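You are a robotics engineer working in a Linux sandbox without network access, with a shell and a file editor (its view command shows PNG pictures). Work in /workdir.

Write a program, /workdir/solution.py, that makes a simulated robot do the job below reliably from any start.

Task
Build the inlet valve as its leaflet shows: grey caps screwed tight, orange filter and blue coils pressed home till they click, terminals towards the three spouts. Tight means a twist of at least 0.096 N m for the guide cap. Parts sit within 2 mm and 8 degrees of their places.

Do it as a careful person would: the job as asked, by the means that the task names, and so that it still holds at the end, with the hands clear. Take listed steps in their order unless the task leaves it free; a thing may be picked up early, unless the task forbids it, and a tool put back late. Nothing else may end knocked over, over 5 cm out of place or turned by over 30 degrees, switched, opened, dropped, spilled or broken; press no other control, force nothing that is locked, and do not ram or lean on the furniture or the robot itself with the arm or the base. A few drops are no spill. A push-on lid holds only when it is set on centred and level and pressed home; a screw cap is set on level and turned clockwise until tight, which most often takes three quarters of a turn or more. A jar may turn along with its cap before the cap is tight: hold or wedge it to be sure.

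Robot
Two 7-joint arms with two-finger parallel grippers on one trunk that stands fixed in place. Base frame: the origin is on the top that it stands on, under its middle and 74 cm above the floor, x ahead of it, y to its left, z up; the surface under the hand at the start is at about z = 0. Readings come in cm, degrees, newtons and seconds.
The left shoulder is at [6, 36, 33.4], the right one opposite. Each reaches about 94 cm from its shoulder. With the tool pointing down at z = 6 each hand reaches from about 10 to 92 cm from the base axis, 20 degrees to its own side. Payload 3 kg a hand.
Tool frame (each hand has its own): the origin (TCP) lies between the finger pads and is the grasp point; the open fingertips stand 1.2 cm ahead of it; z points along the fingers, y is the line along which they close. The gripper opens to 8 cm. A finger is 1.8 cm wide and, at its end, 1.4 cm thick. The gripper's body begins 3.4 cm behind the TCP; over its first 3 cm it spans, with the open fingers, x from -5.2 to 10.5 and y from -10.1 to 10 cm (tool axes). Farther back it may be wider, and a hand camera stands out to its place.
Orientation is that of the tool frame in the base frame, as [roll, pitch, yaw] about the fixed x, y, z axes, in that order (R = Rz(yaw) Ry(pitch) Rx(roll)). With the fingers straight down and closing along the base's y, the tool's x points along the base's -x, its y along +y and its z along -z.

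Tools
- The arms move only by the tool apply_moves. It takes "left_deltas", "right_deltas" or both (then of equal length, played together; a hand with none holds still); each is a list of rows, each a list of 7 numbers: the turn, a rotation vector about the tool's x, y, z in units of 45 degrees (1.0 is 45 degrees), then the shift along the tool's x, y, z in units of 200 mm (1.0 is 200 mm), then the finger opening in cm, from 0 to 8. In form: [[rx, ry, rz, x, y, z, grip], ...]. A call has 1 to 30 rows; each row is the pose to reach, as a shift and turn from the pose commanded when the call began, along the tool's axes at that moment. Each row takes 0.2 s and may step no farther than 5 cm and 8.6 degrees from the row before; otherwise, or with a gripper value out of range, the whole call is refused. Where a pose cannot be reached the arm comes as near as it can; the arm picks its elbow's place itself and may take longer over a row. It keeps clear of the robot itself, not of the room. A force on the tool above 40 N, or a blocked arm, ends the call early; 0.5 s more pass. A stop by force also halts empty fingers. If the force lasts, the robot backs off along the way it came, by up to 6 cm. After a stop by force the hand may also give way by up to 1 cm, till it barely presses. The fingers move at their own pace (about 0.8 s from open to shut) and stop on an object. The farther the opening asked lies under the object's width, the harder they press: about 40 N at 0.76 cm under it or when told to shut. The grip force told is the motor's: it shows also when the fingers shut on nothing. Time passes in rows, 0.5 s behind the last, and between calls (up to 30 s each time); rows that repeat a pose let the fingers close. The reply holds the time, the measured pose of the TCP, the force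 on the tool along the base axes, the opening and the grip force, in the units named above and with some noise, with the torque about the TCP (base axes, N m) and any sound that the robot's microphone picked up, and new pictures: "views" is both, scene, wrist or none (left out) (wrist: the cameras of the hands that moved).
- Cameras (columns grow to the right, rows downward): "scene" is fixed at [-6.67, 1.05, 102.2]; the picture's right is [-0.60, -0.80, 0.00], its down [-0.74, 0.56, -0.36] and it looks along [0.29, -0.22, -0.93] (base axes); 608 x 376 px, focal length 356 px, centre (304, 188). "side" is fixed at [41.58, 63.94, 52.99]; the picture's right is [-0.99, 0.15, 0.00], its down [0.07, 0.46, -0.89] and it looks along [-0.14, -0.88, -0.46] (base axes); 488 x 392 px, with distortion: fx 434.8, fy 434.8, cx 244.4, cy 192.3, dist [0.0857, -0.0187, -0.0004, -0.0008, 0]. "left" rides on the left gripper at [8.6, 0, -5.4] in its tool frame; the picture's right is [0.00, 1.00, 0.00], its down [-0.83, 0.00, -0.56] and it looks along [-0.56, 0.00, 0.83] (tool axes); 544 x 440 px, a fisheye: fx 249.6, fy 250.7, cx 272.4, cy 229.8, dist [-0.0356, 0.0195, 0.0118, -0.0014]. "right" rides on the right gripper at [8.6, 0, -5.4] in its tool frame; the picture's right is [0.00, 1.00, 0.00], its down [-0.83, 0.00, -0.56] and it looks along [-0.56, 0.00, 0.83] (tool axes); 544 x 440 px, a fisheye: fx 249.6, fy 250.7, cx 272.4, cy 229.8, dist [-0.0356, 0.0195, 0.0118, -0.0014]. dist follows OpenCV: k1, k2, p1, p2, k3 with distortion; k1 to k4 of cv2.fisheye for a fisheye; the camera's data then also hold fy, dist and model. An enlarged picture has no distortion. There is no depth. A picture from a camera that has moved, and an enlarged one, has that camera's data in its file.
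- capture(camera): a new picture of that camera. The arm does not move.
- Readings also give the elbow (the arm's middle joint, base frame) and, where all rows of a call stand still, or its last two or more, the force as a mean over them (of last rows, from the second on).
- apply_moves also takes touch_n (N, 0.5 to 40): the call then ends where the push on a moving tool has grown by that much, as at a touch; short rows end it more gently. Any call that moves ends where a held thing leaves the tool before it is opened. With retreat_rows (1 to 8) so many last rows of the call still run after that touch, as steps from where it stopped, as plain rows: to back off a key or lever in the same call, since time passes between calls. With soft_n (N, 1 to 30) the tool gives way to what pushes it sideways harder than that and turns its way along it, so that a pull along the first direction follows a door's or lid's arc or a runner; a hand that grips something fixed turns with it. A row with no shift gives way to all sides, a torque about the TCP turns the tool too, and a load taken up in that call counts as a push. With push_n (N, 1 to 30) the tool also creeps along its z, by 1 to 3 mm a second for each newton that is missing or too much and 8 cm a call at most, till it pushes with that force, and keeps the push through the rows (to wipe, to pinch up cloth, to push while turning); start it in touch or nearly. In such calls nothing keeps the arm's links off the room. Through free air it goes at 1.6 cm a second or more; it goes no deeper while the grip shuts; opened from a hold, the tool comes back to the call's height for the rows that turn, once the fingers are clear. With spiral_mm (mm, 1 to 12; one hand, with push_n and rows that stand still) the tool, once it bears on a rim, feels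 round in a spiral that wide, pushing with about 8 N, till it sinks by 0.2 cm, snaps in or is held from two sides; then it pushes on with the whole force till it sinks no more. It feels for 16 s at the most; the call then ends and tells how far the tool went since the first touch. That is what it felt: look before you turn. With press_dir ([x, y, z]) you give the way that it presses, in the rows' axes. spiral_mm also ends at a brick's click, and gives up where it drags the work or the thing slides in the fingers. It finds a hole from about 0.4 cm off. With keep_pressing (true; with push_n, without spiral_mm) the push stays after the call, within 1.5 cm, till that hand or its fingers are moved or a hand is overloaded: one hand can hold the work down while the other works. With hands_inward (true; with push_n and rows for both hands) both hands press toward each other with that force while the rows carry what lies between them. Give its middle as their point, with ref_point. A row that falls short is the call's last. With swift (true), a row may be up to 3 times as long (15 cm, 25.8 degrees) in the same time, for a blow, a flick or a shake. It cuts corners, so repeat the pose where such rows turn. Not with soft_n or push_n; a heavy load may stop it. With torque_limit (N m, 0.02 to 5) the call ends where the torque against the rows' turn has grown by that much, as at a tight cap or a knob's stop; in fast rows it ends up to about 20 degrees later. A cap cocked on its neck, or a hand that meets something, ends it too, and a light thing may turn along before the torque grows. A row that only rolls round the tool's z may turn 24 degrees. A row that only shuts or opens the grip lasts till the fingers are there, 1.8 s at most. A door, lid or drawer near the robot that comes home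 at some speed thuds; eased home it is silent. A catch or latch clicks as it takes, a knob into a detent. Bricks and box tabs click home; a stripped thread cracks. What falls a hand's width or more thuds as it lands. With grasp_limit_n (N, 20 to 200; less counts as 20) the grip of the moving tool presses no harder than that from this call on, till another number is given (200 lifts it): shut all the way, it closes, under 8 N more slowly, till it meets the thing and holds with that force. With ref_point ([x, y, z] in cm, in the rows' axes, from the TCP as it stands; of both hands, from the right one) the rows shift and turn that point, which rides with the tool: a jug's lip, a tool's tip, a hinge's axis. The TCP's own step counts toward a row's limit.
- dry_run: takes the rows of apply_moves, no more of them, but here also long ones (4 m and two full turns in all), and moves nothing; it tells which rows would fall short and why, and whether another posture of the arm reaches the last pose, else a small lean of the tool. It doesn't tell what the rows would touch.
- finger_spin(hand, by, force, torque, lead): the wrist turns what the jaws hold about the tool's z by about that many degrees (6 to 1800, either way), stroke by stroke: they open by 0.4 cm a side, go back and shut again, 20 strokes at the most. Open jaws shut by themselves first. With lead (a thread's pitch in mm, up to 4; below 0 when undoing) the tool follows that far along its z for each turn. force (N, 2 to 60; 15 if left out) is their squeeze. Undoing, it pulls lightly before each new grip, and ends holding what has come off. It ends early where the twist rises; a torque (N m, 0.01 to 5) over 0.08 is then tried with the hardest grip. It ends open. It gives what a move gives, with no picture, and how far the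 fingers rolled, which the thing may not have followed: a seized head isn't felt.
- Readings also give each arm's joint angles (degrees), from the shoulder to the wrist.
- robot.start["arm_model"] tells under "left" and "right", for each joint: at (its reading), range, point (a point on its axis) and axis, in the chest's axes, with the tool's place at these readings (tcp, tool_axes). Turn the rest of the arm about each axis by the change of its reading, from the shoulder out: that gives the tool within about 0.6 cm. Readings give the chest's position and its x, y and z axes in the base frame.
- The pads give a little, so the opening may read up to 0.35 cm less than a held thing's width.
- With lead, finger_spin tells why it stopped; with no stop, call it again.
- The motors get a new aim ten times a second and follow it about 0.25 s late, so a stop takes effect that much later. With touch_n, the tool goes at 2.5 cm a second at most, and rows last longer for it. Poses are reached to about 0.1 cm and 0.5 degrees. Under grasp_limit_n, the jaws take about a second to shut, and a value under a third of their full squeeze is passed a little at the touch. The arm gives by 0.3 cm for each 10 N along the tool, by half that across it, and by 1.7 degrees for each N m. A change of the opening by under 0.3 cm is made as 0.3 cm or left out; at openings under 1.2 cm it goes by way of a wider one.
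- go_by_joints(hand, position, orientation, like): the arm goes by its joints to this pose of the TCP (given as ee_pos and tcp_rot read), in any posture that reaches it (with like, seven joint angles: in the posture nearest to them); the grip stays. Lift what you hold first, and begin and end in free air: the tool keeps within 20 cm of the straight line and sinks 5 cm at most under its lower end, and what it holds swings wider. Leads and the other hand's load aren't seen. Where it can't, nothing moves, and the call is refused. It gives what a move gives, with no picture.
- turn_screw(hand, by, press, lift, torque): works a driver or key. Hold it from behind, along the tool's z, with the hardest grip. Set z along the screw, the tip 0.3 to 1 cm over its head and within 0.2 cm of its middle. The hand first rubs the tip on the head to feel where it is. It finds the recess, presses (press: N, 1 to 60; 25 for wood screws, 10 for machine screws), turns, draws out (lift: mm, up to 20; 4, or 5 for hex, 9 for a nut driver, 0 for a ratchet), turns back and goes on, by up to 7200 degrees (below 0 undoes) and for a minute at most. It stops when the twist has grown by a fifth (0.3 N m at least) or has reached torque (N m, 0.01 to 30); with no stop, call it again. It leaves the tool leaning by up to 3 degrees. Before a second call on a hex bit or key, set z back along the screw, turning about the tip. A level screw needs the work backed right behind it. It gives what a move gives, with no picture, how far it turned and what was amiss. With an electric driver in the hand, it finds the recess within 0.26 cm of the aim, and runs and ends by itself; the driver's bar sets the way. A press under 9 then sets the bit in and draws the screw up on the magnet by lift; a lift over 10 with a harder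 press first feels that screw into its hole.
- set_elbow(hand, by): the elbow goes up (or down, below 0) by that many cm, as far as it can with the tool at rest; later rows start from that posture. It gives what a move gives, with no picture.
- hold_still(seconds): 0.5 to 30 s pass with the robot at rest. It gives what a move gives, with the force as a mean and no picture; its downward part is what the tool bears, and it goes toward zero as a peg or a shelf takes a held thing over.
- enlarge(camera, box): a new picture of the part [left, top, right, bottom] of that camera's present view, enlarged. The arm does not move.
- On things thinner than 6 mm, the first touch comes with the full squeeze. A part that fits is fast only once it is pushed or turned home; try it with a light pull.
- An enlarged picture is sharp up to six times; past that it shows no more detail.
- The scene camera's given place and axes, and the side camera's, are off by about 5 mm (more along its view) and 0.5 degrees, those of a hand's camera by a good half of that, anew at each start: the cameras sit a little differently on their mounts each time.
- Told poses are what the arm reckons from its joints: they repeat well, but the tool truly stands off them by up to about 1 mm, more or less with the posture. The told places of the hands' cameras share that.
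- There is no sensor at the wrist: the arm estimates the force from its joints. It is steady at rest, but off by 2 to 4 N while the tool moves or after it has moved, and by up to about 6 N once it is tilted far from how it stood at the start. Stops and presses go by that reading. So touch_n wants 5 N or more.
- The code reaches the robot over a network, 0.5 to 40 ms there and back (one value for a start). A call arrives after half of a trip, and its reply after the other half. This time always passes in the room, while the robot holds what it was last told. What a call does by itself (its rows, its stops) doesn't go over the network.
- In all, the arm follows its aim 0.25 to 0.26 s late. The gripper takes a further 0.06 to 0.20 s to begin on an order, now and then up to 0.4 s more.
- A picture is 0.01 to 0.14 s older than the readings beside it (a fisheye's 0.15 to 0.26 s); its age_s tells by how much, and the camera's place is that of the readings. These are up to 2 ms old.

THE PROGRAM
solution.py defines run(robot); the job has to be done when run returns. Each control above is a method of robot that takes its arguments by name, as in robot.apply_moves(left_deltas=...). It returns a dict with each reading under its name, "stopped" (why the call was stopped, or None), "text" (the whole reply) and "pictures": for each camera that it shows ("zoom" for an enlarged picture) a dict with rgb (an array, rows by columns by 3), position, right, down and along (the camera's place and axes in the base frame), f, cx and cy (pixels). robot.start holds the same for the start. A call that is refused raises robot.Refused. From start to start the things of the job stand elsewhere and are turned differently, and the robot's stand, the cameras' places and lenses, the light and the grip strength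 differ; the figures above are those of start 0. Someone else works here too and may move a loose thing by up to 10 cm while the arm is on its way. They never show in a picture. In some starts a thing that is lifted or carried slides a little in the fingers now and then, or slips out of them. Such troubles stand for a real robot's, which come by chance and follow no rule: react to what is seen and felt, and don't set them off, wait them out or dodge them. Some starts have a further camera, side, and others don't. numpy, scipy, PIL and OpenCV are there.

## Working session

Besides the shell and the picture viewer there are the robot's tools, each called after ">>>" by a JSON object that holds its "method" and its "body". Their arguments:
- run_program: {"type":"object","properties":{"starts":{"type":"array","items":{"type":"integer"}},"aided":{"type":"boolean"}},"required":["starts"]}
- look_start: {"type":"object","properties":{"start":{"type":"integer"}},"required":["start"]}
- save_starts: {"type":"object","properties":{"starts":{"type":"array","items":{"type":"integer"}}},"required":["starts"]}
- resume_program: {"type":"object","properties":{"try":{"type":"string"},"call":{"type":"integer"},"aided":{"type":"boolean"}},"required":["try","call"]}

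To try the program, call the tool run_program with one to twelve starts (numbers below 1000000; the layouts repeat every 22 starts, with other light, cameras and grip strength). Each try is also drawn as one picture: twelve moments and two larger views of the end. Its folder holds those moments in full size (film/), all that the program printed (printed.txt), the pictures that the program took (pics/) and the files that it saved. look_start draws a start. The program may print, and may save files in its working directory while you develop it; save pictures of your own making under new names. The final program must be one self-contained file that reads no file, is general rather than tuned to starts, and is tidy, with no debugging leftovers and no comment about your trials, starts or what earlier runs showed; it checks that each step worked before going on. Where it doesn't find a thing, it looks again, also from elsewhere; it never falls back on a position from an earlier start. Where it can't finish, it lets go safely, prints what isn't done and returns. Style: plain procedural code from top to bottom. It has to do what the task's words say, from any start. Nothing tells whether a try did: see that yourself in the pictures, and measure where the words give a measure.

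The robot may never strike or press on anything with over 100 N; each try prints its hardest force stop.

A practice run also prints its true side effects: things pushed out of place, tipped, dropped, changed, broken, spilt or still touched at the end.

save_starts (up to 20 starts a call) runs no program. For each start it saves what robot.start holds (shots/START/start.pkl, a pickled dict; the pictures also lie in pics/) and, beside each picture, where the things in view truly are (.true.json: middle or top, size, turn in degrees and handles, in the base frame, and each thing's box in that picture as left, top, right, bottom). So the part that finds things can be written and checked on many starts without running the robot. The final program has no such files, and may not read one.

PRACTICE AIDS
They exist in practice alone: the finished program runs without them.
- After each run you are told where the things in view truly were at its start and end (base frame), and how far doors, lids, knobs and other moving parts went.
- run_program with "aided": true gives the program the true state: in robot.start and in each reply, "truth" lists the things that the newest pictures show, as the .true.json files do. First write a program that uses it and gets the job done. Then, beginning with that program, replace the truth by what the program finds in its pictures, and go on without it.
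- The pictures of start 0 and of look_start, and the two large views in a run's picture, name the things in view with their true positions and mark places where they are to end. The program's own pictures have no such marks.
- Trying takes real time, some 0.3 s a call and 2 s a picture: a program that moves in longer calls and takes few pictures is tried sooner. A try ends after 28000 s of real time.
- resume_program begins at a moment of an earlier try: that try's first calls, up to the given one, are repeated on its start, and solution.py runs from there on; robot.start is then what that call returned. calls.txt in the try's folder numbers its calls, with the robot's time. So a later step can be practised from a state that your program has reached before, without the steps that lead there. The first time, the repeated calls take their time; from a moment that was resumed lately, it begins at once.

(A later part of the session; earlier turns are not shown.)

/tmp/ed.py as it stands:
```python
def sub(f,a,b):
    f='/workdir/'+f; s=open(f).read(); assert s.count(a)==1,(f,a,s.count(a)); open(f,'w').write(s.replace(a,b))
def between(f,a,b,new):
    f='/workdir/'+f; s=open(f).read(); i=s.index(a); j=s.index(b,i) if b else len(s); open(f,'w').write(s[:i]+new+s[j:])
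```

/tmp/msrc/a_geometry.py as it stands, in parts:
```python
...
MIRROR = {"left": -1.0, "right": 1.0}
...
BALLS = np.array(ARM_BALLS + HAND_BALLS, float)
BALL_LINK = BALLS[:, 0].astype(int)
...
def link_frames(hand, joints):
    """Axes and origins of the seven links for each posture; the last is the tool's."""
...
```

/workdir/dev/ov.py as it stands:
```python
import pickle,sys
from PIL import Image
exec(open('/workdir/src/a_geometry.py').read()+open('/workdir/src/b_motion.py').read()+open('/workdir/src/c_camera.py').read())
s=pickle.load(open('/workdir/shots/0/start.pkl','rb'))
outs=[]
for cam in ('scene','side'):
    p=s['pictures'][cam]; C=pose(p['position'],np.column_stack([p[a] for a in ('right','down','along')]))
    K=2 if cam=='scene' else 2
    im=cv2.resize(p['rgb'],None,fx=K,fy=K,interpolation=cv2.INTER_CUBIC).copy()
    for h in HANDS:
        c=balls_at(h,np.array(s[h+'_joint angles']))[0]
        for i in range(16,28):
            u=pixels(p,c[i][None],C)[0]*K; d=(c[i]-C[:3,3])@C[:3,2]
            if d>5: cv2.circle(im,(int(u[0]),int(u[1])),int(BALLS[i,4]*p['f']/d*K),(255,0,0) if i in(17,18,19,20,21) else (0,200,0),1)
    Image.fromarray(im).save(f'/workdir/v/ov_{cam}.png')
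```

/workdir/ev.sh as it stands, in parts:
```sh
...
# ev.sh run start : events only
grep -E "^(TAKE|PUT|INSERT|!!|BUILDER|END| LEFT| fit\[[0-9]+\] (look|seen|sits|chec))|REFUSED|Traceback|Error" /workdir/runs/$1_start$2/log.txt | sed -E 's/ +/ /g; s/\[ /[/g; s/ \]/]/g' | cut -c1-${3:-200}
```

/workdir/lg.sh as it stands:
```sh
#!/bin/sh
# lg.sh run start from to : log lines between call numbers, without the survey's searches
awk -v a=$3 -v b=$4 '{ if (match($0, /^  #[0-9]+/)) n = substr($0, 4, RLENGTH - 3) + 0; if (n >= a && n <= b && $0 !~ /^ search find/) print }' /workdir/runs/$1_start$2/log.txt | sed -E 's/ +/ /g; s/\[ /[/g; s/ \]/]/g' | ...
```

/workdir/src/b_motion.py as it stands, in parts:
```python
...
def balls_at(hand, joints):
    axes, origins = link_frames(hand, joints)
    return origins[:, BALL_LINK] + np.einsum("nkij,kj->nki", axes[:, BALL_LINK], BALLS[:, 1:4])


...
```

View /workdir/v/ov_scene.png

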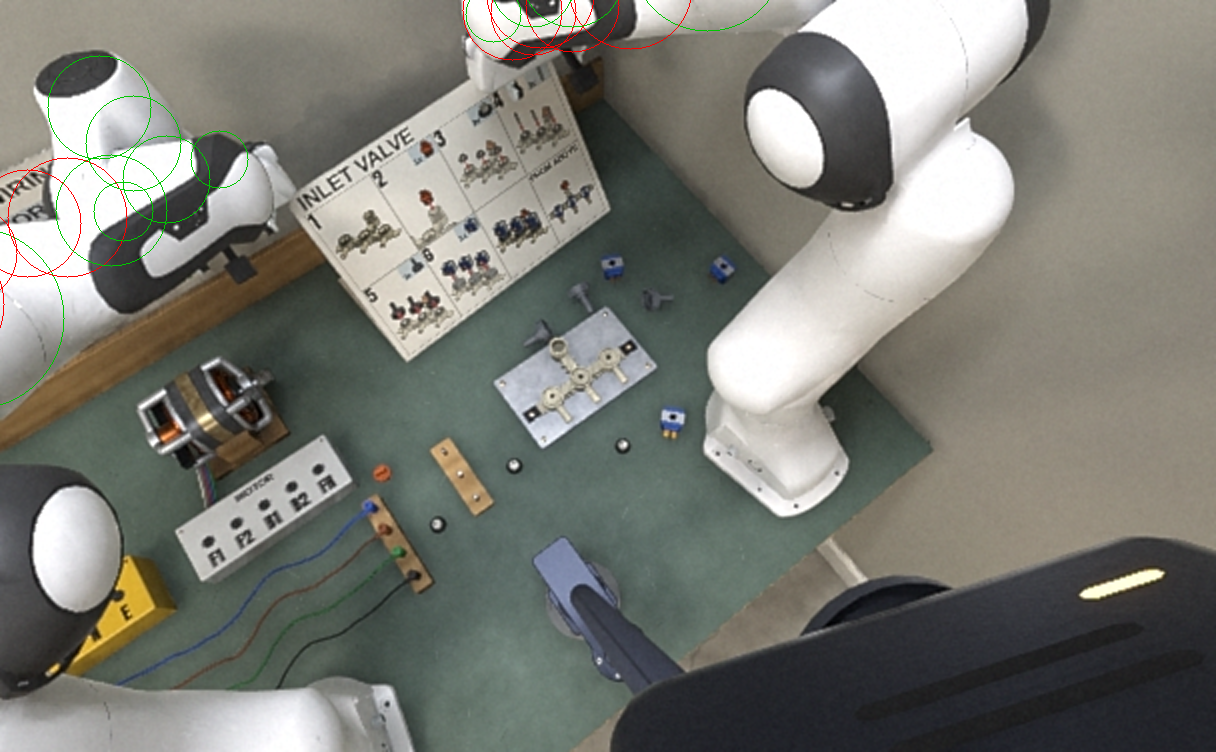

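View /workdir/v/ov_side.png

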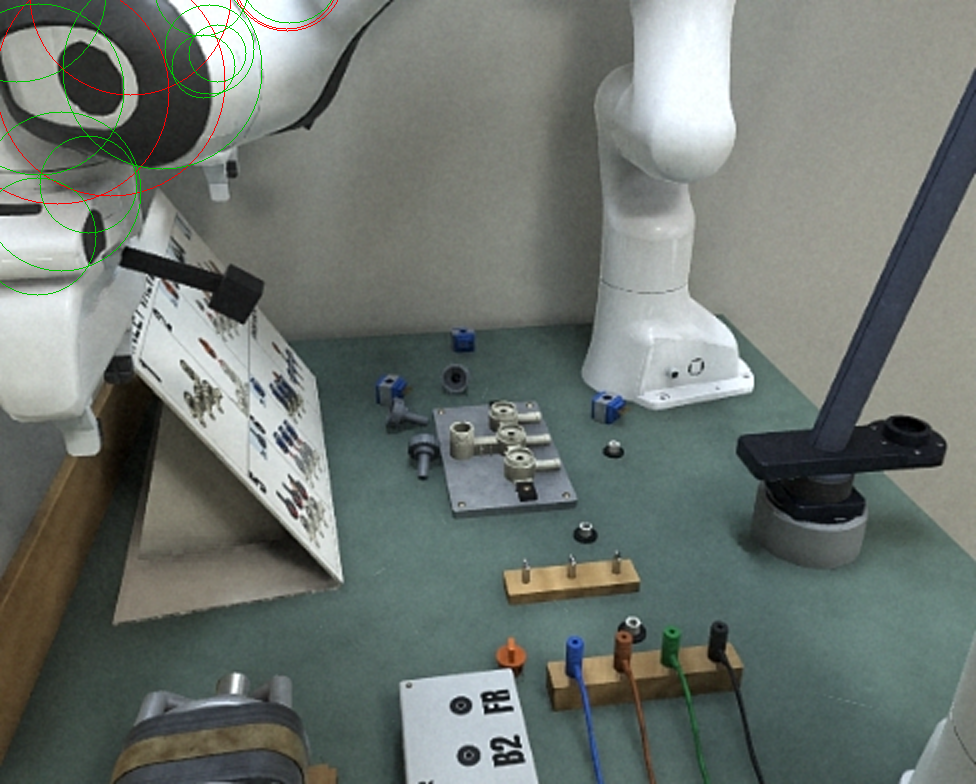

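```bash
cd /workdir && python - <<'EOF'
exec(open('/workdir/dev/ed.py').read())
sub('src/b_motion.py','''    axes, origins = link_frames(hand, joints)
    return origins[:, BALL_LINK] + np.einsum("nkij,kj->nki", axes[:, BALL_LINK], BALLS[:, 1:4])''','''    """The centres of an arm's balls for each posture; the left arm is the right one's mirror image."""
    axes, origins = link_frames("right", joints)
    return (origins[:, BALL_LINK] + np.einsum("nkij,kj->nki", axes[:, BALL_LINK], BALLS[:, 1:4])) * (1, MIRROR[hand], 1)''')
EOF
sed -i 's/for i in range(16,28)/for i in range(0,28)/' dev/ov.py; python dev/ov.py; python dev/ref3.py | grep -E "^REF 035| l \[" | cut -c1-150 | grep -v 034_ | head -80
```

```text
REF 035_start0 l [-59.  61.  99. 168. -75.  64.  18.] own -2.8 5 19 from [-44.  52.  98. 154. -66.  65.  14.] 5.2
REF 035_start0 l [-66.  47. 108. 170. -64.  51.  11.] own -1.5 5 19 from [-72.  33. 117. 171. -53.  38.   5.] 0.7
REF 035_start0 l [-67.  50. 108. 166. -63.  66.  23.] own 0.4 5 19 from [-69.  42. 112. 168. -58.  53.  15.] 0.6
REF 035_start0 l [-62.  64. 107. 167. -67.  68.  16.] own -0.7 5 19 from [-64.  66. 115. 167. -60.  72.  13.] 1.1
REF 035_start0 l [121. -61. -81. 168. -75.  64.  18.] own -1.8 0 19 from [113. -55. -69. 163. -70.  63.  19.] 2.2
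REF 035_start0 l [117. -51. -76. 169. -67.  54.  14.] own -0.9 0 19 from [113. -40. -70. 170. -60.  44.   9.] 0.3
REF 035_start0 l [115. -48. -73. 169. -65.  52.  12.] own -0.3 0 19 from [110. -35. -65. 171. -55.  40.   6.] 1.2
REF 035_start0 l [ 116.  -73.  -92.  165. -105.   55.   39.] own -0.6 0 19 from [ 104.  -73.  -87.  162. -119.   38.   57.] 2.1
REF 035_start0 l [ 110.  -74.  -89.  164. -112.   48.   48.] own 0.4 0 19 from [ 104.  -73.  -87.  162. -119.   38.   57.] 2.1
REF 035_start0 l [119. -65. -78. 166. -94.  76.  22.] own -1.6 0 19 from [109. -58. -59. 166. -96.  80.  21.] -0.4
REF 035_start0 l [114. -62. -69. 166. -95.  79.  21.] own -1.2 0 19 from [109. -58. -59. 166. -96.  80.  21.] -0.4
REF 035_start0 l [109. -81. -82. 165. -85.  62.   9.] own -1.0 0 19 from [ 89. -86. -67. 164. -76.  49.  -6.] 1.2
REF 035_start0 l [127. -59. -92. 162. -96.  66.  15.] own 0.5 0 19 from [127. -42. -88. 157. -99.  58.   8.] 3.2
REF 035_start0 l [127. -71. -96. 166. -91.  70.  23.] own -1.7 0 19 from [128. -47. -91. 162. -92.  56.  15.] 0.4
REF 035_start1 r [-92. -10.  44. 160. 135.  10.   0.] own 9.3 5 23 from [-88.  10.  30. 160. 153. -11.  12.] 8.0
REF 035_start13 r [ 21.  -0. -22. 162. 121.  -4. -47.] own 9.1 0 23 from [ -1.  14. -11. 158. 140. -28. -69.] 8.3
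REF 035_start13 l [ 49.  75.  63.  52. -61.  79. -67.] own 14.5 18 37 from [ 30.  70.  67.  76. -63.  75. -72.] 15.0
REF 035_start13 l [ 56.  66.  40.  54. -39.  72. -72.] own 15.3 18 37 from [ 47.  73.  61.  56. -59.  77. -68.] 14.7
REF 035_start13 l [ 52.  69.  51.  55. -49.  74. -70.] own 15.1 18 37 from [ 47.  73.  61.  56. -59.  77. -68.] 14.7
REF 035_start13 l [ 56.  62.  41.  52. -37.  76. -73.] own 14.8 18 37 from [ 47.  73.  61.  56. -59.  77. -68.] 14.7
REF 035_start13 l [ 52.  68.  51.  54. -48.  77. -70.] own 14.7 18 37 from [ 47.  73.  61.  56. -59.  77. -68.] 14.7
REF 035_start13 l [ 65.  63.  25.  43. -30.  69. -81.] own 15.8 18 37 from [ 74.  58.  13.  33. -25.  69. -90.] 16.1
REF 035_start13 l [ 56.  67.  39.  54. -39.  70. -72.] own 15.5 18 37 from [ 59.  66.  42.  43. -47.  72. -77.] 15.4
REF 035_start13 l [ 74.  69.   1.  44.  -1.  67. -87.] own 16.2 18 37 from [ 64.  59.   8.  48. -16.  79. -79.] 14.6
REF 035_start5 l [119. -56. -81. 166. -72.  59. -17.] own -0.5 0 19 from [110. -38. -67. 154. -62.  55. -12.] 7.7
REF 035_start5 l [ 119.  -56.  -81.  166.  -72.   59. -197.] own -0.5 0 19 from [ 115.  -48.  -67.  164.  -64.   62. -179.] 2.6
REF 035_start5 l [ -61.   56.   99.  166.  -72.   59. -197.] own -1.5 5 19 from [ -40.   50.   89.  150.  -64.   67. -177.] 7.1
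REF 035_start5 l [ -65.   45.  105.  167.  -64.   50. -202.] own -0.5 5 19 from [ -70.   35.  111.  168.  -56.   40. -206.] 0.8
REF 035_start5 l [-58.  45.  97. 166. -56.  54. -56.] own 0.4 5 19 from [-57.  42.  96. 166. -51.  53. -68.] 1.0
REF 035_start5 l [-59.  48.  98. 166. -61.  55. -43.] own -0.2 5 19 from [-60.  40.  99. 167. -52.  50. -59.] 0.7
REF 035_start5 l [-60.  52.  98. 166. -67.  57. -30.] own -1.0 5 19 from [-63.  38. 103. 168. -53.  47. -48.] 0.4
REF 035_start5 l [-61.  56.  99. 166. -72.  59. -17.] own -1.5 5 19 from [-65.  61. 113. 163. -60.  69. -21.] 2.6
REF 035_start5 l [-66.  44. 106. 167. -63.  49. -22.] own -0.3 5 19 from [-71.  33. 112. 169. -54.  39. -27.] 0.8
REF 035_start5 l [-64.  58. 108. 166. -65.  64. -20.] own 0.1 5 19 from [-68.  62. 116. 165. -58.  69. -22.] 2.3
REF 035_start5 l [-54.  32. 100. 167. -81.  41. -34.] own -2.7 5 19 from [-69.  36. 110. 168. -57.  41. -26.] 0.5
REF 035_start5 l [-62.  34. 105. 168. -69.  41. -30.] own -1.6 5 19 from [-69.  36. 110. 168. -57.  41. -26.] 0.5
REF 035_start5 l [-52.  50.  85. 165. -82.  51. -12.] own -2.1 5 19 from [-33.  34.  88. 156. -76.  46.  -7.] 3.0
REF 035_start5 l [-54.  31.  92. 167. -64.  34. -22.] own -1.5 5 19 from [-56.  12.  98. 169. -46.  18. -33.] 0.6
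REF 035_start5 l [-55.  22.  95. 168. -55.  26. -28.] own -0.5 5 19 from [-56.  12.  98. 169. -46.  18. -33.] 0.6
REF 035_start5 l [-82.  37. 116. 166. -67.  32. -11.] own 0.6 5 19 from [-59.  18. 101. 169. -46.  24. -34.] 0.9
REF 035_start5 l [-67.  43. 101. 165. -74.  42. -12.] own -1.0 5 19 from [-84.  35. 118. 166. -64.  30. -13.] 1.3
REF 035_start5 l [-75.  40. 109. 166. -71.  37. -12.] own -0.6 5 19 from [-84.  35. 118. 166. -64.  30. -13.] 1.3
REF 035_start6 r [  95.  -10.  -89.  148. -104.    8.  -66.] own 8.2 0 19 from [  80.    6.  -82.  150. -128.  -10.  -87.] 9.2
REF 035_start6 r [  78.   -4.  -83.  152. -130.   -5.  -99.] own 8.5 0 19 from [  64.   11.  -79.  155. -152.  -25. -116.] 6.5
REF 035_start6 r [  51.   15.  -75.  151. -155.  -26. -137.] own 7.9 0 27 from [  74.   -1.  -80.  149. -142.   -6. -123.] 10.7
REF 035_start7 r [-82. -23.  71. 159. 115.  -8. -92.] own 8.9 5 23 from [ -74.  -42.   70.  161.   99.    2. -110.] 10.5
REF 035_start7 r [-14. -32.  -3. 164.  79.  -2.  22.] own 15.5 1 16 from [ -5. -32. -20. 165.  97.  -8.  35.] 10.9
ACC l [-69.  42. 112. 168. -58.  53.  15.] own 0.6 5 19
ACC l [-64.  66. 115. 167. -60.  72.  13.] own 1.1 5 19
ACC l [113. -55. -69. 163. -70.  63.  19.] own 2.2 0 19
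ACC l [113. -62. -62. 167. -57.  68.  11.] own 2.8 0 19
ACC l [117. -59. -71. 168. -64.  64.  14.] own 0.4 0 19
ACC l [  89.  -47.  -21.  166. -100.   90.   19.] own 3.7 0 19
ACC l [109. -58. -59. 166. -96.  80.  21.] own -0.4 0 19
ACC l [ 89. -86. -67. 164. -76.  49.  -6.] own 1.2 0 19
ACC l [100. -85. -74. 164. -82.  56.   2.] own 0.1 0 19
ACC l [ 115.  -48.  -67.  164.  -64.   62. -179.] own 2.6 0 19
ACC l [ 116.  -49.  -73.  165.  -67.   58. -189.] own 1.2 0 19
ACC l [ -54.   28.   91.  166.  -32.   46. -118.] own 3.6 5 19
ACC l [-57.  42.  96. 166. -51.  53. -68.] own 1.0 5 19
ACC l [-65.  61. 113. 163. -60.  69. -21.] own 2.6 5 19
ACC l [-68.  62. 116. 165. -58.  69. -22.] own 2.3 5 19
ACC l [-70.  28. 108. 168. -57.  28. -23.] own 0.3 5 19
```

View /workdir/v/ov_scene.png

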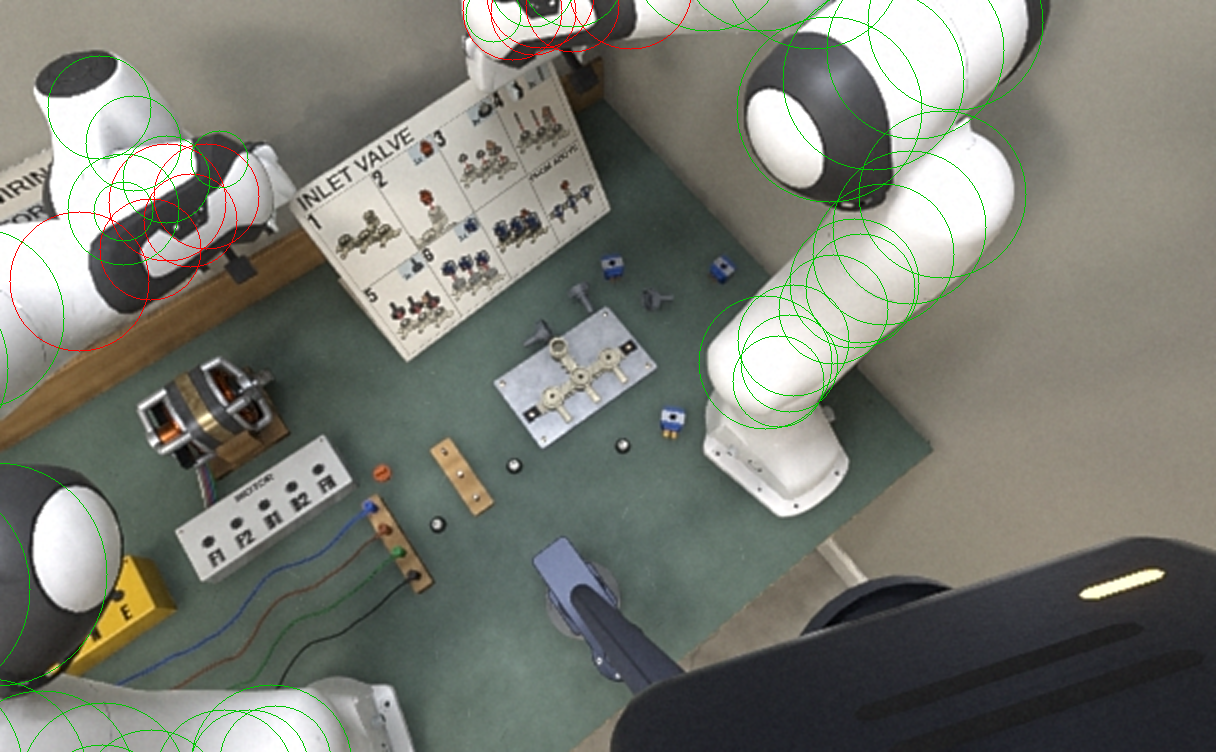

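```bash
cd /workdir && for s in 3 6; do echo "=== $s"; grep -n -E "^(TAKE|PUT|INSERT|!!|BUILDER)" runs/035_start$s/log.txt | sed -E 's/ +/ /g' | cut -c1-170 | head -60; done
```

```text
=== 3
58:BUILDER ['left', 'right'] {'left': (array([0.06, 0.1 , 0.12]), array([ 0.28, 0.22, -0.39])), 'right': (array([ 0.12, -0.04, -0.29]), array([ 0.09, -0.02, 0.13]))} -70.
60:TAKE diaphragm left at [ 18.68 -32.78 0.65] hold 0 0 ((1, 0.65), (1, 0)) lean 15 fits False cost 11.4 open 8.0 way 3 h14 #82 real 754
84:PUT diaphragm at [15. -8. 0.] lean 5 tilt 10 cost 6.2 goal z 2.08 #105
96:TAKE filter left at [ 41.23 -16.41 1.4 ] hold 1 0 ((0, 0), (0, 0)) lean -0 fits True cost 2.7 open 3.1 way 2 h14 #116 real 893
110:INSERT ('filter', 5.6, 0.0) #129
127:TAKE diaphragm left at [ 41.25 -10.33 0.65] hold 0 0 ((0, 0), (0, 0)) lean -0 fits True cost 2.0 open 2.8 way 2 h14 #145 real 954
140:INSERT ('diaphragm', 0.0, 0.0) #157
155:TAKE diaphragm left at [15.07 -8.07 0.65] hold 0 0 ((0, 0), (0, 0)) lean -0 fits True cost 2.4 open 2.8 way 2 h14 #171 real 1027
169:INSERT ('diaphragm', 0.0, 5.2) #184
185:TAKE diaphragm left at [ 15.8 -17.66 0.65] hold 0 0 ((0, 0), (0, 0)) lean -0 fits True cost 5.5 open 2.8 way 3 h14 #199 real 1099
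201:INSERT ('diaphragm', 0.0, -5.2) #214
216:TAKE plunger left at [ 29.48 -10.91 1.9 ] hold 0 0 ((0, 0), (0, 0)) lean -0 fits True cost 1.1 open 2.3 way 2 h14 #228 real 1182
229:INSERT ('plunger', 0.0, 0.0) #240
245:TAKE plunger left at [ 25.28 -10.92 1.9 ] hold 0 0 ((0, 0), (0, 0)) lean -0 fits True cost 0.7 open 2.3 way 2 h14 #255 real 1240
258:INSERT ('plunger', 0.0, 5.2) #267
261:!! the left arm was stopped (left hand): the held thing left the tool; the commanded pose is now the measured one
265:TAKE plunger left at [ 33.68 -10.89 1.9 ] hold 0 0 ((0, 0), (0, 0)) lean -0 fits True cost 0.8 open 2.3 way 2 h14 #275 real 1287
282:INSERT ('plunger', 0.0, 5.2) #291
298:!! there is no way to take a plunger
304:TAKE coil right at [ 44.45 -38.64 1.4 ] hold 0 0 ((0, 0), (0, 0)) lean -0 fits False cost 1.5 open 4.8 way 2 h14 #314 real 1370
318:PUT coil at [ 43. -16. 0.] lean -0 tilt 0 cost 3.2 goal z 2.51 #327
329:TAKE coil right at [ 43.99 -52.24 1.4 ] hold 0 -15 ((0, 0), (0, 0)) lean -30 fits False cost 8.8 open 5.5 way 2 h14 #337 real 1428
344:PUT coil at [43. -6. 0.] lean -30 tilt 0 cost 5.2 goal z 2.46 #351
357:!! there is no way to take a plunger
361:TAKE cap left at [ 43.34 -27.8 1.31] hold 0 -15 ((0, 0), (0, 0)) lean 10 fits False cost 10.1 open 3.4 way 2 h14 #369 real 1532
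381:PUT cap at [15. -8. 0.] lean -65 tilt 34 cost 10.5 goal z 3.91 #388
393:!! there is no way to take a plunger
399:!! there is no way to take a plunger
403:!! there is no way to take a plunger
406:!! there is no way to take a plunger
409:!! there is no way to take a plunger
412:!! there is no way to take a plunger
415:!! there is no way to take a plunger
418:!! there is no way to take a plunger
420:!! Not fitted: plunger, cap, cap, cap, coil, coil, coil
=== 6
55:BUILDER ['right', 'left'] {'left': (array([-0.19, -0.07, -0.19]), array([-0.04, -0. , -0.07])), 'right': (array([-0.16, -0.13, 0.09]), array([-0.15, 0.26, 0.3 ]))} -74
57:TAKE filter right at [ 41.08 -16.7 1.4 ] hold 1 0 ((0, 0), (0, 0)) lean -0 fits True cost 4.1 open 3.1 way 2 h14 #79 real 775
71:INSERT ('filter', 5.6, 0.0) #92
88:TAKE diaphragm right at [ 41.65 -49.41 0.65] hold 0 0 ((0, 0), (0, 0)) lean -0 fits True cost 4.7 open 2.8 way 2 h14 #108 real 862
101:INSERT ('diaphragm', 0.0, 0.0) #120
112:!! the right hand was stopped in row 6 (right hand): the held thing left the tool; the commanded pose is now the measured one
128:TAKE diaphragm right at [ 12.66 -18.95 0.65] hold 0 0 ((0, 0), (0, 0)) lean -0 fits True cost 15.5 open 2.8 way 2 h6 #181 real 1203
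142:INSERT ('diaphragm', 0.0, 0.0) #194
157:!! the diaphragm does not go in
160:INSERT ('diaphragm', 0.0, 0.0) #210
172:!! the diaphragm does not go in
175:INSERT ('diaphragm', 0.0, 0.0) #223
177:PUT diaphragm at [ 45. -14. 0.] lean 0 tilt 0 cost 4.9 goal z 1.95 #223
191:TAKE diaphragm right at [ 44.97 -14.01 0.65] hold 0 0 ((0, 0), (0, 0)) lean -0 fits True cost 4.2 open 2.8 way 2 h14 #236 real 1510
204:INSERT ('diaphragm', 0.0, 0.0) #248
221:!! the diaphragm does not go in
224:INSERT ('diaphragm', 0.0, 0.0) #266
236:!! the diaphragm does not go in
239:INSERT ('diaphragm', 0.0, 0.0) #279
241:PUT diaphragm at [ 45. -14. 0.] lean 5 tilt 3 cost 5.3 goal z 2.11 #279
258:TAKE diaphragm right at [ 45.06 -13.96 0.65] hold 0 0 ((0, 0), (0, 0)) lean -0 fits True cost 4.2 open 2.8 way 2 h14 #295 real 1773
271:INSERT ('diaphragm', 0.0, 0.0) #307
288:!! the diaphragm does not go in
291:INSERT ('diaphragm', 0.0, 0.0) #325
303:!! the diaphragm does not go in
306:INSERT ('diaphragm', 0.0, 0.0) #338
308:PUT diaphragm at [ 45. -14. 0.] lean -0 tilt 0 cost 4.9 goal z 1.94 #338
324:TAKE diaphragm right at [ 45.08 -14.09 0.65] hold 0 0 ((0, 0), (0, 0)) lean -0 fits True cost 4.0 open 2.8 way 2 h14 #353 real 2049
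337:INSERT ('diaphragm', 0.0, 0.0) #365
354:!! the diaphragm does not go in
357:INSERT ('diaphragm', 0.0, 0.0) #383
369:!! the diaphragm does not go in
372:INSERT ('diaphragm', 0.0, 0.0) #396
374:PUT diaphragm at [ 45. -14. 0.] lean 0 tilt 0 cost 4.9 goal z 1.97 #396
388:TAKE diaphragm right at [ 45.02 -14. 0.65] hold 0 0 ((0, 0), (0, 0)) lean -0 fits True cost 4.3 open 2.8 way 2 h14 #409 real 2328
401:INSERT ('diaphragm', 0.0, 0.0) #421
420:!! the diaphragm does not go in
423:INSERT ('diaphragm', 0.0, 0.0) #441
435:!! the diaphragm does not go in
437:PUT diaphragm at [ 43. -20. 0.] lean 5 tilt 1 cost 5.3 goal z 1.75 #454
454:!! Not fitted: diaphragm, diaphragm, diaphragm, plunger, plunger, plunger, cap, cap, cap, coil, coil, coil
```

```bash
cd /workdir && ./lg.sh 035 6 119 130 260; ./lg.sh 035 6 178 212 260;  echo; ./lg.sh 035 3 255 314 260
```

```text
 #121 REFUSED go_by_joints was refused: it found no way there; nothing moved [92. -11. -106. 153. 155. -26. -67.]
 #122 218s go r dq 4 [44.12 -54.12 16.74] q[85 16 -98 155 105 12 -46] F[0.6, -0.3, 0.6] op 0.59 19.7
 #123 REFUSED go_by_joints was refused: it found no way there; nothing moved [92. -11. -106. 153. 155. -26. -67.]
 #124 REFUSED go_by_joints was refused: it found no way there; nothing moved [90. 0. -103. 154. 131. -9. -58.]
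 #125 219s go r dq 5 [41.08 -54.28 15.52] q[88 9 -101 155 114 2 -48] F[-0.3, -0.8, -0.2] op 0.57 19.7
 #126 220s go r dq 3 [37.27 -52.94 13.84] q[87 0 -101 153 132 -9 -60] F[-1.7, -0.8, 0.7] op 0.57 20.2
 #127 222s go r dq 6 [29.21 -45.45 12.03] q[88 -13 -101 154 150 -27 -61] F[0.5, -2.1, -0.6] op 0.57 20.1
 fit[22] seen_shift valve share 0.85 at [32.54 -38.57 2.13] tilt 0.1 moved [0.03 -0.05 -0.04] [-0.01 -0. 0.] 
 #130 224s ap r n3 [31.1 -38.55 12.02] q[106 -14 -102 153 150 -27 -45] F[-0.4, -2.6, -0.2] op 0.57 20.0
 #182 335s ap r n1 [33.97 22. 32.67] q[77 12 -6 108 -39 54 -87] F[-1.7, -0.7, -0.6] op 2.79 0.1
 #183 338s go r dq 1 [47.61 -14.43 26.53] q[59 -16 -39 150 -125 12 1] F[-2.1, 0.2, 0.3] op 2.79 0.1
 #184 340s go r dq 2 [12.69 -18.97 6.32] q[90 8 -32 164 -153 -10 -29] F[-0.4, 0.1, 2.3] op 2.79 0.1
 search look_at diaphragm 0.99 [12.77 -19.02 0.65] off 0.13 tilt 0
 fit[24] look_at diaphragm share 0.86 at [12.75 -19.05 0.65] tilt 0.0 moved [-0.02 -0.04 -0.] [-0. -0. 0.07] TRUE [12.7, -19.0, 0.7] tilt 0 yaw -123.0
 #187 342s ap r n1 [12.74 -19.07 6.45] q[91 8 -34 165 -154 -10 -28] F[-0.1, 0.2, 0.5] op 2.79 0.1
 #188 343s ap r n2 {'touch_n': 8} [12.69 -19.09 4.8] q[72 10 -18 165 -147 -6 -38] F[0.8, 0.0, 1.8] op 2.79 0.0
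 #189 345s ap r n3 {'touch_n': 8} [12.81 -19.03 1.92] q[53 17 1 163 -149 1 -37] F[-0.1, -2.3, -0.6] op 2.79 0.1
 #190 347s ap r n1 {'grasp_limit_n': 20} [12.79 -18.99 1.95] q[53 17 1 163 -149 0 -37] F[-0.3, -2.3, -0.1] op 0.57 18.5
 #191 349s ap r n2 {'touch_n': 15} [12.78 -19.03 3.96] q[63 12 -10 165 -146 -4 -40] F[-0.7, -0.2, 0.6] op 0.59 19.0
 #192 350s ap r n1 [12.8 -18.98 6.36] q[91 8 -35 165 -150 -10 -33] F[-1.1, 0.6, -0.7] op 0.59 18.7
 fit[25] look_at_held diaphragm share 0.81 at [12.79 -19.08 5.02] tilt 0.1 moved [-0.01 0.03 0.03] [0.05 -0.06 -0.06] TRUE [12.6, -18.8, 5.1] tilt 0 yaw -122.0
STEP #194
INSERT ('diaphragm', 0.0, 0.0) #194
 #195 REFUSED go_by_joints was refused: it found no way there; nothing moved [74. -8. -40. 148. -156. -25. -66.]
 #196 355s go r dq 1 [19.92 -12.84 12.08] q[81 0 -36 156 -153 -17 -50] F[-1.7, -2.3, 0.4] op 0.59 19.1
 #197 356s go r dq 2 [28.56 -11.13 20.07] q[76 -8 -42 147 -156 -25 -66] F[-1.7, -0.1, 1.1] op 0.59 19.4
 #198 358s go r dq 1 [29.25 -45.47 12.03] q[44 11 -74 153 -155 -26 -128] F[-1.6, -1.5, 1.5] op 0.59 18.6
 fit[26] seen_shift valve share 0.63 at [32.5 -38.59 2.15] tilt 0.1 moved [-0. -0.07 -0.02] [-0.01 0. -0.01] 
 #201 361s ap r n3 [31.12 -38.42 11.96] q[64 13 -78 154 -150 -27 -116] F[-0.5, -1.0, 2.7] op 0.59 18.8
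 #202 364s ap r n6 {'touch_n': 8} [31.07 -38.58 6.71] q[35 18 -53 156 -132 -19 -139] F[-2.4, 0.2, 3.2] op 0.59 19.2
 fit[27] look_at_held diaphragm share 0.60 at [31.08 -38.68 5.48] tilt 0.9 moved [-0.02 0.04 -0.06] [-0.02 -0.83 0.11] TRUE [30.8, -38.5, 5.5] tilt 0 yaw -107.0
 goal [31.11 -38.52 5.08]
 #205 366s ap r n1 {'touch_n': 8} [31.15 -38.55 6.32] q[31 18 -50 156 -130 -19 -142] F[-1.4, -2.0, 8.7] op 0.59 18.4
 #206 367s ap r n13 {'touch_n': 6} [31.14 -38.57 6.37] q[31 18 -50 156 -130 -19 -141] F[-2.1, -2.1, 5.1] op 0.59 18.6 stopped in row 3 (right hand): TOUCH
 #207 373s ap r n3 {'push_n': 10, 'spiral_mm': 3} [31.08 -38.81 5.9] q[27 18 -47 157 -128 -17 -144] F[-0.9, -2.1, 5.5] op 0.59 18.9 the right tool went since the first touch: [-0.05, -0.28, -0.47] stopped in row 3 (right hand): it sank and bears again, or is h
 #208 390s ap r n3 {'push_n': 10, 'spiral_mm': 5} [30.8 -38.27 5.75] q[26 18 -46 157 -128 -17 -143] F[-2.6, 0.3, 6.9] op 0.61 20.0 the right tool went since the first touch: [-0.28, 0.56, -0.16]
 LEFT diaphragm [-0.31 0.25 0.67] False
!! the diaphragm does not go in
 #210 394s ap r n7 {'touch_n': 15} [30.86 -38.27 11.79] q[60 11 -74 154 -153 -26 -112] F[-0.3, -2.9, 0.2] op 0.6 20.0
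STEP #210
INSERT ('diaphragm', 0.0, 0.0) #210
 #211 398s go r dq 1 [29.22 -45.39 11.98] q[43 10 -73 153 -156 -26 -126] F[0.7, -0.6, 0.1] op 0.6 19.3
 fit[28] seen_shift valve share 0.78 at [32.54 -38.59 2.12] tilt 0.1 moved [0.04 -0.06 -0.05] [-0. -0.01 0.] 

 #256 423s ap l n1 [30.93 -33.42 14.] q[32 64 59 77 -55 67 -176] F[-0.4, 0.3, -1.2] op 2.28 0.1
 #257 425s go l dq 0 [25.27 -10.88 14.02] q[-9 48 77 131 -61 55 -192] F[-0.5, -0.1, 0.0] op 2.28 0.0
 fit[45] look_at plunger share 0.89 at [25.25 -10.96 1.9] tilt 0.0 moved [-0.04 -0.04 0.] [0. 0. -0.] TRUE [25.3, -11.0, 1.9] tilt 0 yaw 90.0
 fit[46] look_at plunger share 0.89 at [25.25 -10.96 1.9] tilt 0.0 moved [-0. -0. 0.] [0. 0. -0.] TRUE [25.3, -11.0, 1.9] tilt 0 yaw 90.0
 #260 428s ap l n1 [25.26 -10.99 13.99] q[-9 48 77 131 -61 55 -192] F[-0.3, 0.2, -0.3] op 2.28 0.0
 #261 431s ap l n9 {'touch_n': 8} [25.16 -10.91 5.88] q[0 53 64 129 -71 49 -187] F[0.9, 0.7, 0.7] op 2.28 0.2
 #262 433s ap l n3 {'touch_n': 8} [25.27 -10.91 2.91] q[3 55 60 128 -74 47 -186] F[0.0, 0.6, 0.4] op 2.28 0.0
 #263 434s ap l n1 {'grasp_limit_n': 200} [25.28 -10.92 2.91] q[3 55 60 127 -74 48 -186] F[0.9, 0.8, 0.6] op 0.58 31.8
 #264 436s ap l n2 {'touch_n': 15} [25.29 -10.9 4.88] q[1 53 62 128 -71 49 -187] F[0.4, 0.8, -1.8] op 0.58 32.7
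 #265 437s ap l n4 [25.23 -10.85 14.06] q[-8 46 76 131 -60 54 -193] F[-1.0, 0.3, -1.4] op 0.58 31.8
 fit[47] look_at_held plunger share 0.76 at [25.2 -10.81 13.09] tilt 2.4 moved [-0.09 0.03 -0.07] [-0.32 -2.12 -0.01] TRUE [25.2, -10.9, 13.0] tilt 0 yaw 90.0
STEP #267
INSERT ('plunger', 0.0, 5.2) #267
 #268 440s go l dq 19 [26.73 -13.56 14.15] q[-3 46 73 126 -58 55 -189] F[0.1, 1.1, -0.8] op 0.0 25.2 heard: thud stopped (left hand): the held thing left the tool
 #269 441s go l dq 1 [25.12 -10.86 14.01] q[-8 45 76 131 -59 54 -193] F[-0.2, -1.0, 0.4] op 0.0 24.8
!! the left arm was stopped (left hand): the held thing left the tool; the commanded pose is now the measured one
STEP #270
 #271 444s go l dq 2 [25.06 -6.79 32.71] q[-42 77 109 149 -80 56 -157] F[-1.1, 0.4, -0.8] op 0.0 25.2
 fit[48] find plunger share 0.42 at [32.81 4.84 0.32] tilt 90.0 moved [-0.03 -0.17 -0.] [-0. 0. 2.45] 
TAKE plunger left at [33.68 -10.89 1.9] hold 0 0 ((0, 0), (0, 0)) lean -0 fits True cost 0.8 open 2.3 way 2 h14 #275 real 1287
 #276 455s ap l n1 [25.05 -6.82 32.68] q[-42 77 109 149 -80 56 -157] F[-1.4, 0.3, -0.6] op 2.3 0.0
 #277 457s go l dq 1 [35.12 -12.51 25.06] q[-27 47 87 128 -46 44 -136] F[-1.5, 0.9, -0.3] op 2.3 0.0
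 #278 458s go l dq 0 [44.16 -14.78 29.79] q[-20 32 76 118 -29 37 -125] F[-0.9, 1.1, -1.9] op 2.3 0.1
 #279 459s go l dq 0 [48.36 -15.92 35.4] q[-16 24 70 112 -20 34 -119] F[-1.1, 0.9, -1.2] op 2.3 0.0
 #280 460s go l dq 0 [51.52 -16.75 43.32] q[-12 16 65 107 -11 30 -114] F[-0.7, 1.5, -2.2] op 2.3 0.1
 #281 461s go l dq 0 [33.64 -10.82 13.96] q[14 24 45 128 -27 38 -117] F[0.3, -0.2, 0.0] op 2.3 0.0
 fit[49] look_at plunger share 0.85 at [33.65 -10.96 1.9] tilt 0.0 moved [-0.04 -0.07 -0.] [0. -0. 0.03] TRUE [33.7, -11.0, 1.9] tilt 0 yaw 90.0
 fit[50] look_at plunger share 0.85 at [33.65 -10.96 1.9] tilt 0.0 moved [0. -0. -0.] [0. -0. 0.01] TRUE [33.7, -11.0, 1.9] tilt 0 yaw 90.0
 #284 464s ap l n1 [33.67 -10.97 14.] q[14 24 45 127 -27 39 -117] F[-0.3, 0.1, 0.5] op 2.3 0.1
 #285 468s ap l n9 {'touch_n': 8} [33.59 -10.96 5.86] q[22 34 35 125 -38 32 -109] F[-0.1, 0.1, 1.6] op 2.3 0.0
 #286 470s ap l n3 {'touch_n': 8} [33.59 -10.92 2.93] q[24 38 32 124 -41 29 -107] F[-0.3, 0.6, 0.8] op 2.3 0.1
 #287 470s ap l n1 {'grasp_limit_n': 200} [33.59 -10.92 2.92] q[24 38 32 124 -41 29 -107] F[-0.5, 0.5, 0.7] op 0.59 31.5
 #288 472s ap l n2 {'touch_n': 15} [33.63 -10.91 4.94] q[22 35 35 125 -39 31 -109] F[-0.3, 0.2, -1.4] op 0.59 31.4
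 #289 473s ap l n4 [33.63 -10.85 13.96] q[13 24 46 127 -27 39 -117] F[0.9, 0.4, -1.3] op 0.59 32.1
 fit[51] look_at_held plunger share 0.48 at [33.61 -10.84 12.99] tilt 1.8 moved [-0.04 -0.03 -0.02] [-0.03 -1.45 -0.] TRUE [33.7, -10.9, 13.0] tilt 1 yaw 90.0
STEP #291
INSERT ('plunger', 0.0, 5.2) #291
 #292 476s go l dq 0 [27.7 -27.29 14.02] q[39 41 37 98 -30 51 -107] F[0.4, 2.3, -0.5] op 0.59 32.0
 fit[52] check_fitted diaphragm share 0.88 at [31. -28.29 3.99] tilt 0.7 moved [-0.03 -0.08 0.19] [0.45 0.41 -0.] TRUE [31.0, -28.3, 3.8] tilt 0 yaw -58.0
 fit[53] seen_shift diaphragm share 0.88 at [30.96 -28.27 3.83] tilt 0.2 moved [-0.06 -0.06 0.04] [0.01 0. -0.] TRUE [31.0, -28.3, 3.8] tilt 0 yaw -58.0
 #296 479s ap l n2 [30.94 -28.19 14.01] q[39 44 36 92 -30 54 -110] F[-1.8, 1.6, -0.7] op 0.59 32.4
 #297 482s ap l n6 {'touch_n': 8} [30.92 -28.27 8.22] q[41 49 33 92 -33 49 -108] F[0.4, 0.9, 0.1] op 0.59 32.6
 fit[54] look_at_held plunger share 0.74 at [30.91 -28.23 7.26] tilt 2.1 moved [-0.09 -0.03 -0.04] [-0.2 -1.83 -0.] TRUE [31.0, -28.3, 7.3] tilt 1 yaw 90.0
 goal [30.91 -28.25 6.25]
 #300 484s ap l n1 {'touch_n': 8} [30.88 -28.26 7.73] q[42 50 33 91 -33 50 -109] F[-0.5, 0.6, 2.1] op 0.59 31.7
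 #301 488s ap l n15 {'touch_n': 6} [30.93 -28.25 6.06] q[42 52 32 91 -34 48 -108] F[0.2, 2.5, 3.8] op 0.59 31.6
 LEFT plunger [0.02 -0. -0.19] True
 #302 489s ap l n1 [30.92 -28.17 5.91] q[42 51 32 91 -34 47 -107] F[0.4, -0.2, 0.5] op 1.29 0.0
 #303 490s ap l n2 {'touch_n': 15} [30.97 -28.19 7.93] q[41 49 33 92 -33 49 -108] F[-1.2, 0.7, -1.7] op 1.29 0.0
 #304 491s ap l n3 [31.02 -28.14 13.99] q[39 44 36 93 -30 54 -109] F[-0.6, 0.8, -0.5] op 1.29 0.1
 fit[55] check_fitted plunger share 0.81 at [30.99 -28.25 5.15] tilt 0.3 moved [0.02 0.02 -0.08] [-0.06 -0.44 0.01] TRUE [31.0, -28.3, 5.2] tilt 0 yaw 90.0
STEP #306
!! there is no way to take a plunger
STEP #307
 #308 498s go l dq 1 [58.49 2.11 41.38] q[20 9 17 96 -15 72 -55] F[-0.5, 1.4, -0.2] op 1.29 0.1
 #309 500s go l dq 0 [48.88 35.98 65.82] q[0 -25 0 100 0 90 0] F[-0.2, 0.6, -0.8] op 1.29 0.1
 #310 502s go r dq 2 [36.47 -33.42 32.69] q[-33 -24 34 138 10 97 -7] F[-1.3, -3.6, -2.0] op 8.0 0.0
 fit[56] find plunger share 0.68 at [50.89 -43.55 0.32] tilt 90.0 moved [-0.03 -0.03 -0.] [-0. 0. 3.22] 
TAKE coil right at [44.45 -38.64 1.4] hold 0 0 ((0, 0), (0, 0)) lean -0 fits False cost 1.5 open 4.8 way 2 h14 #314 real 1370
```

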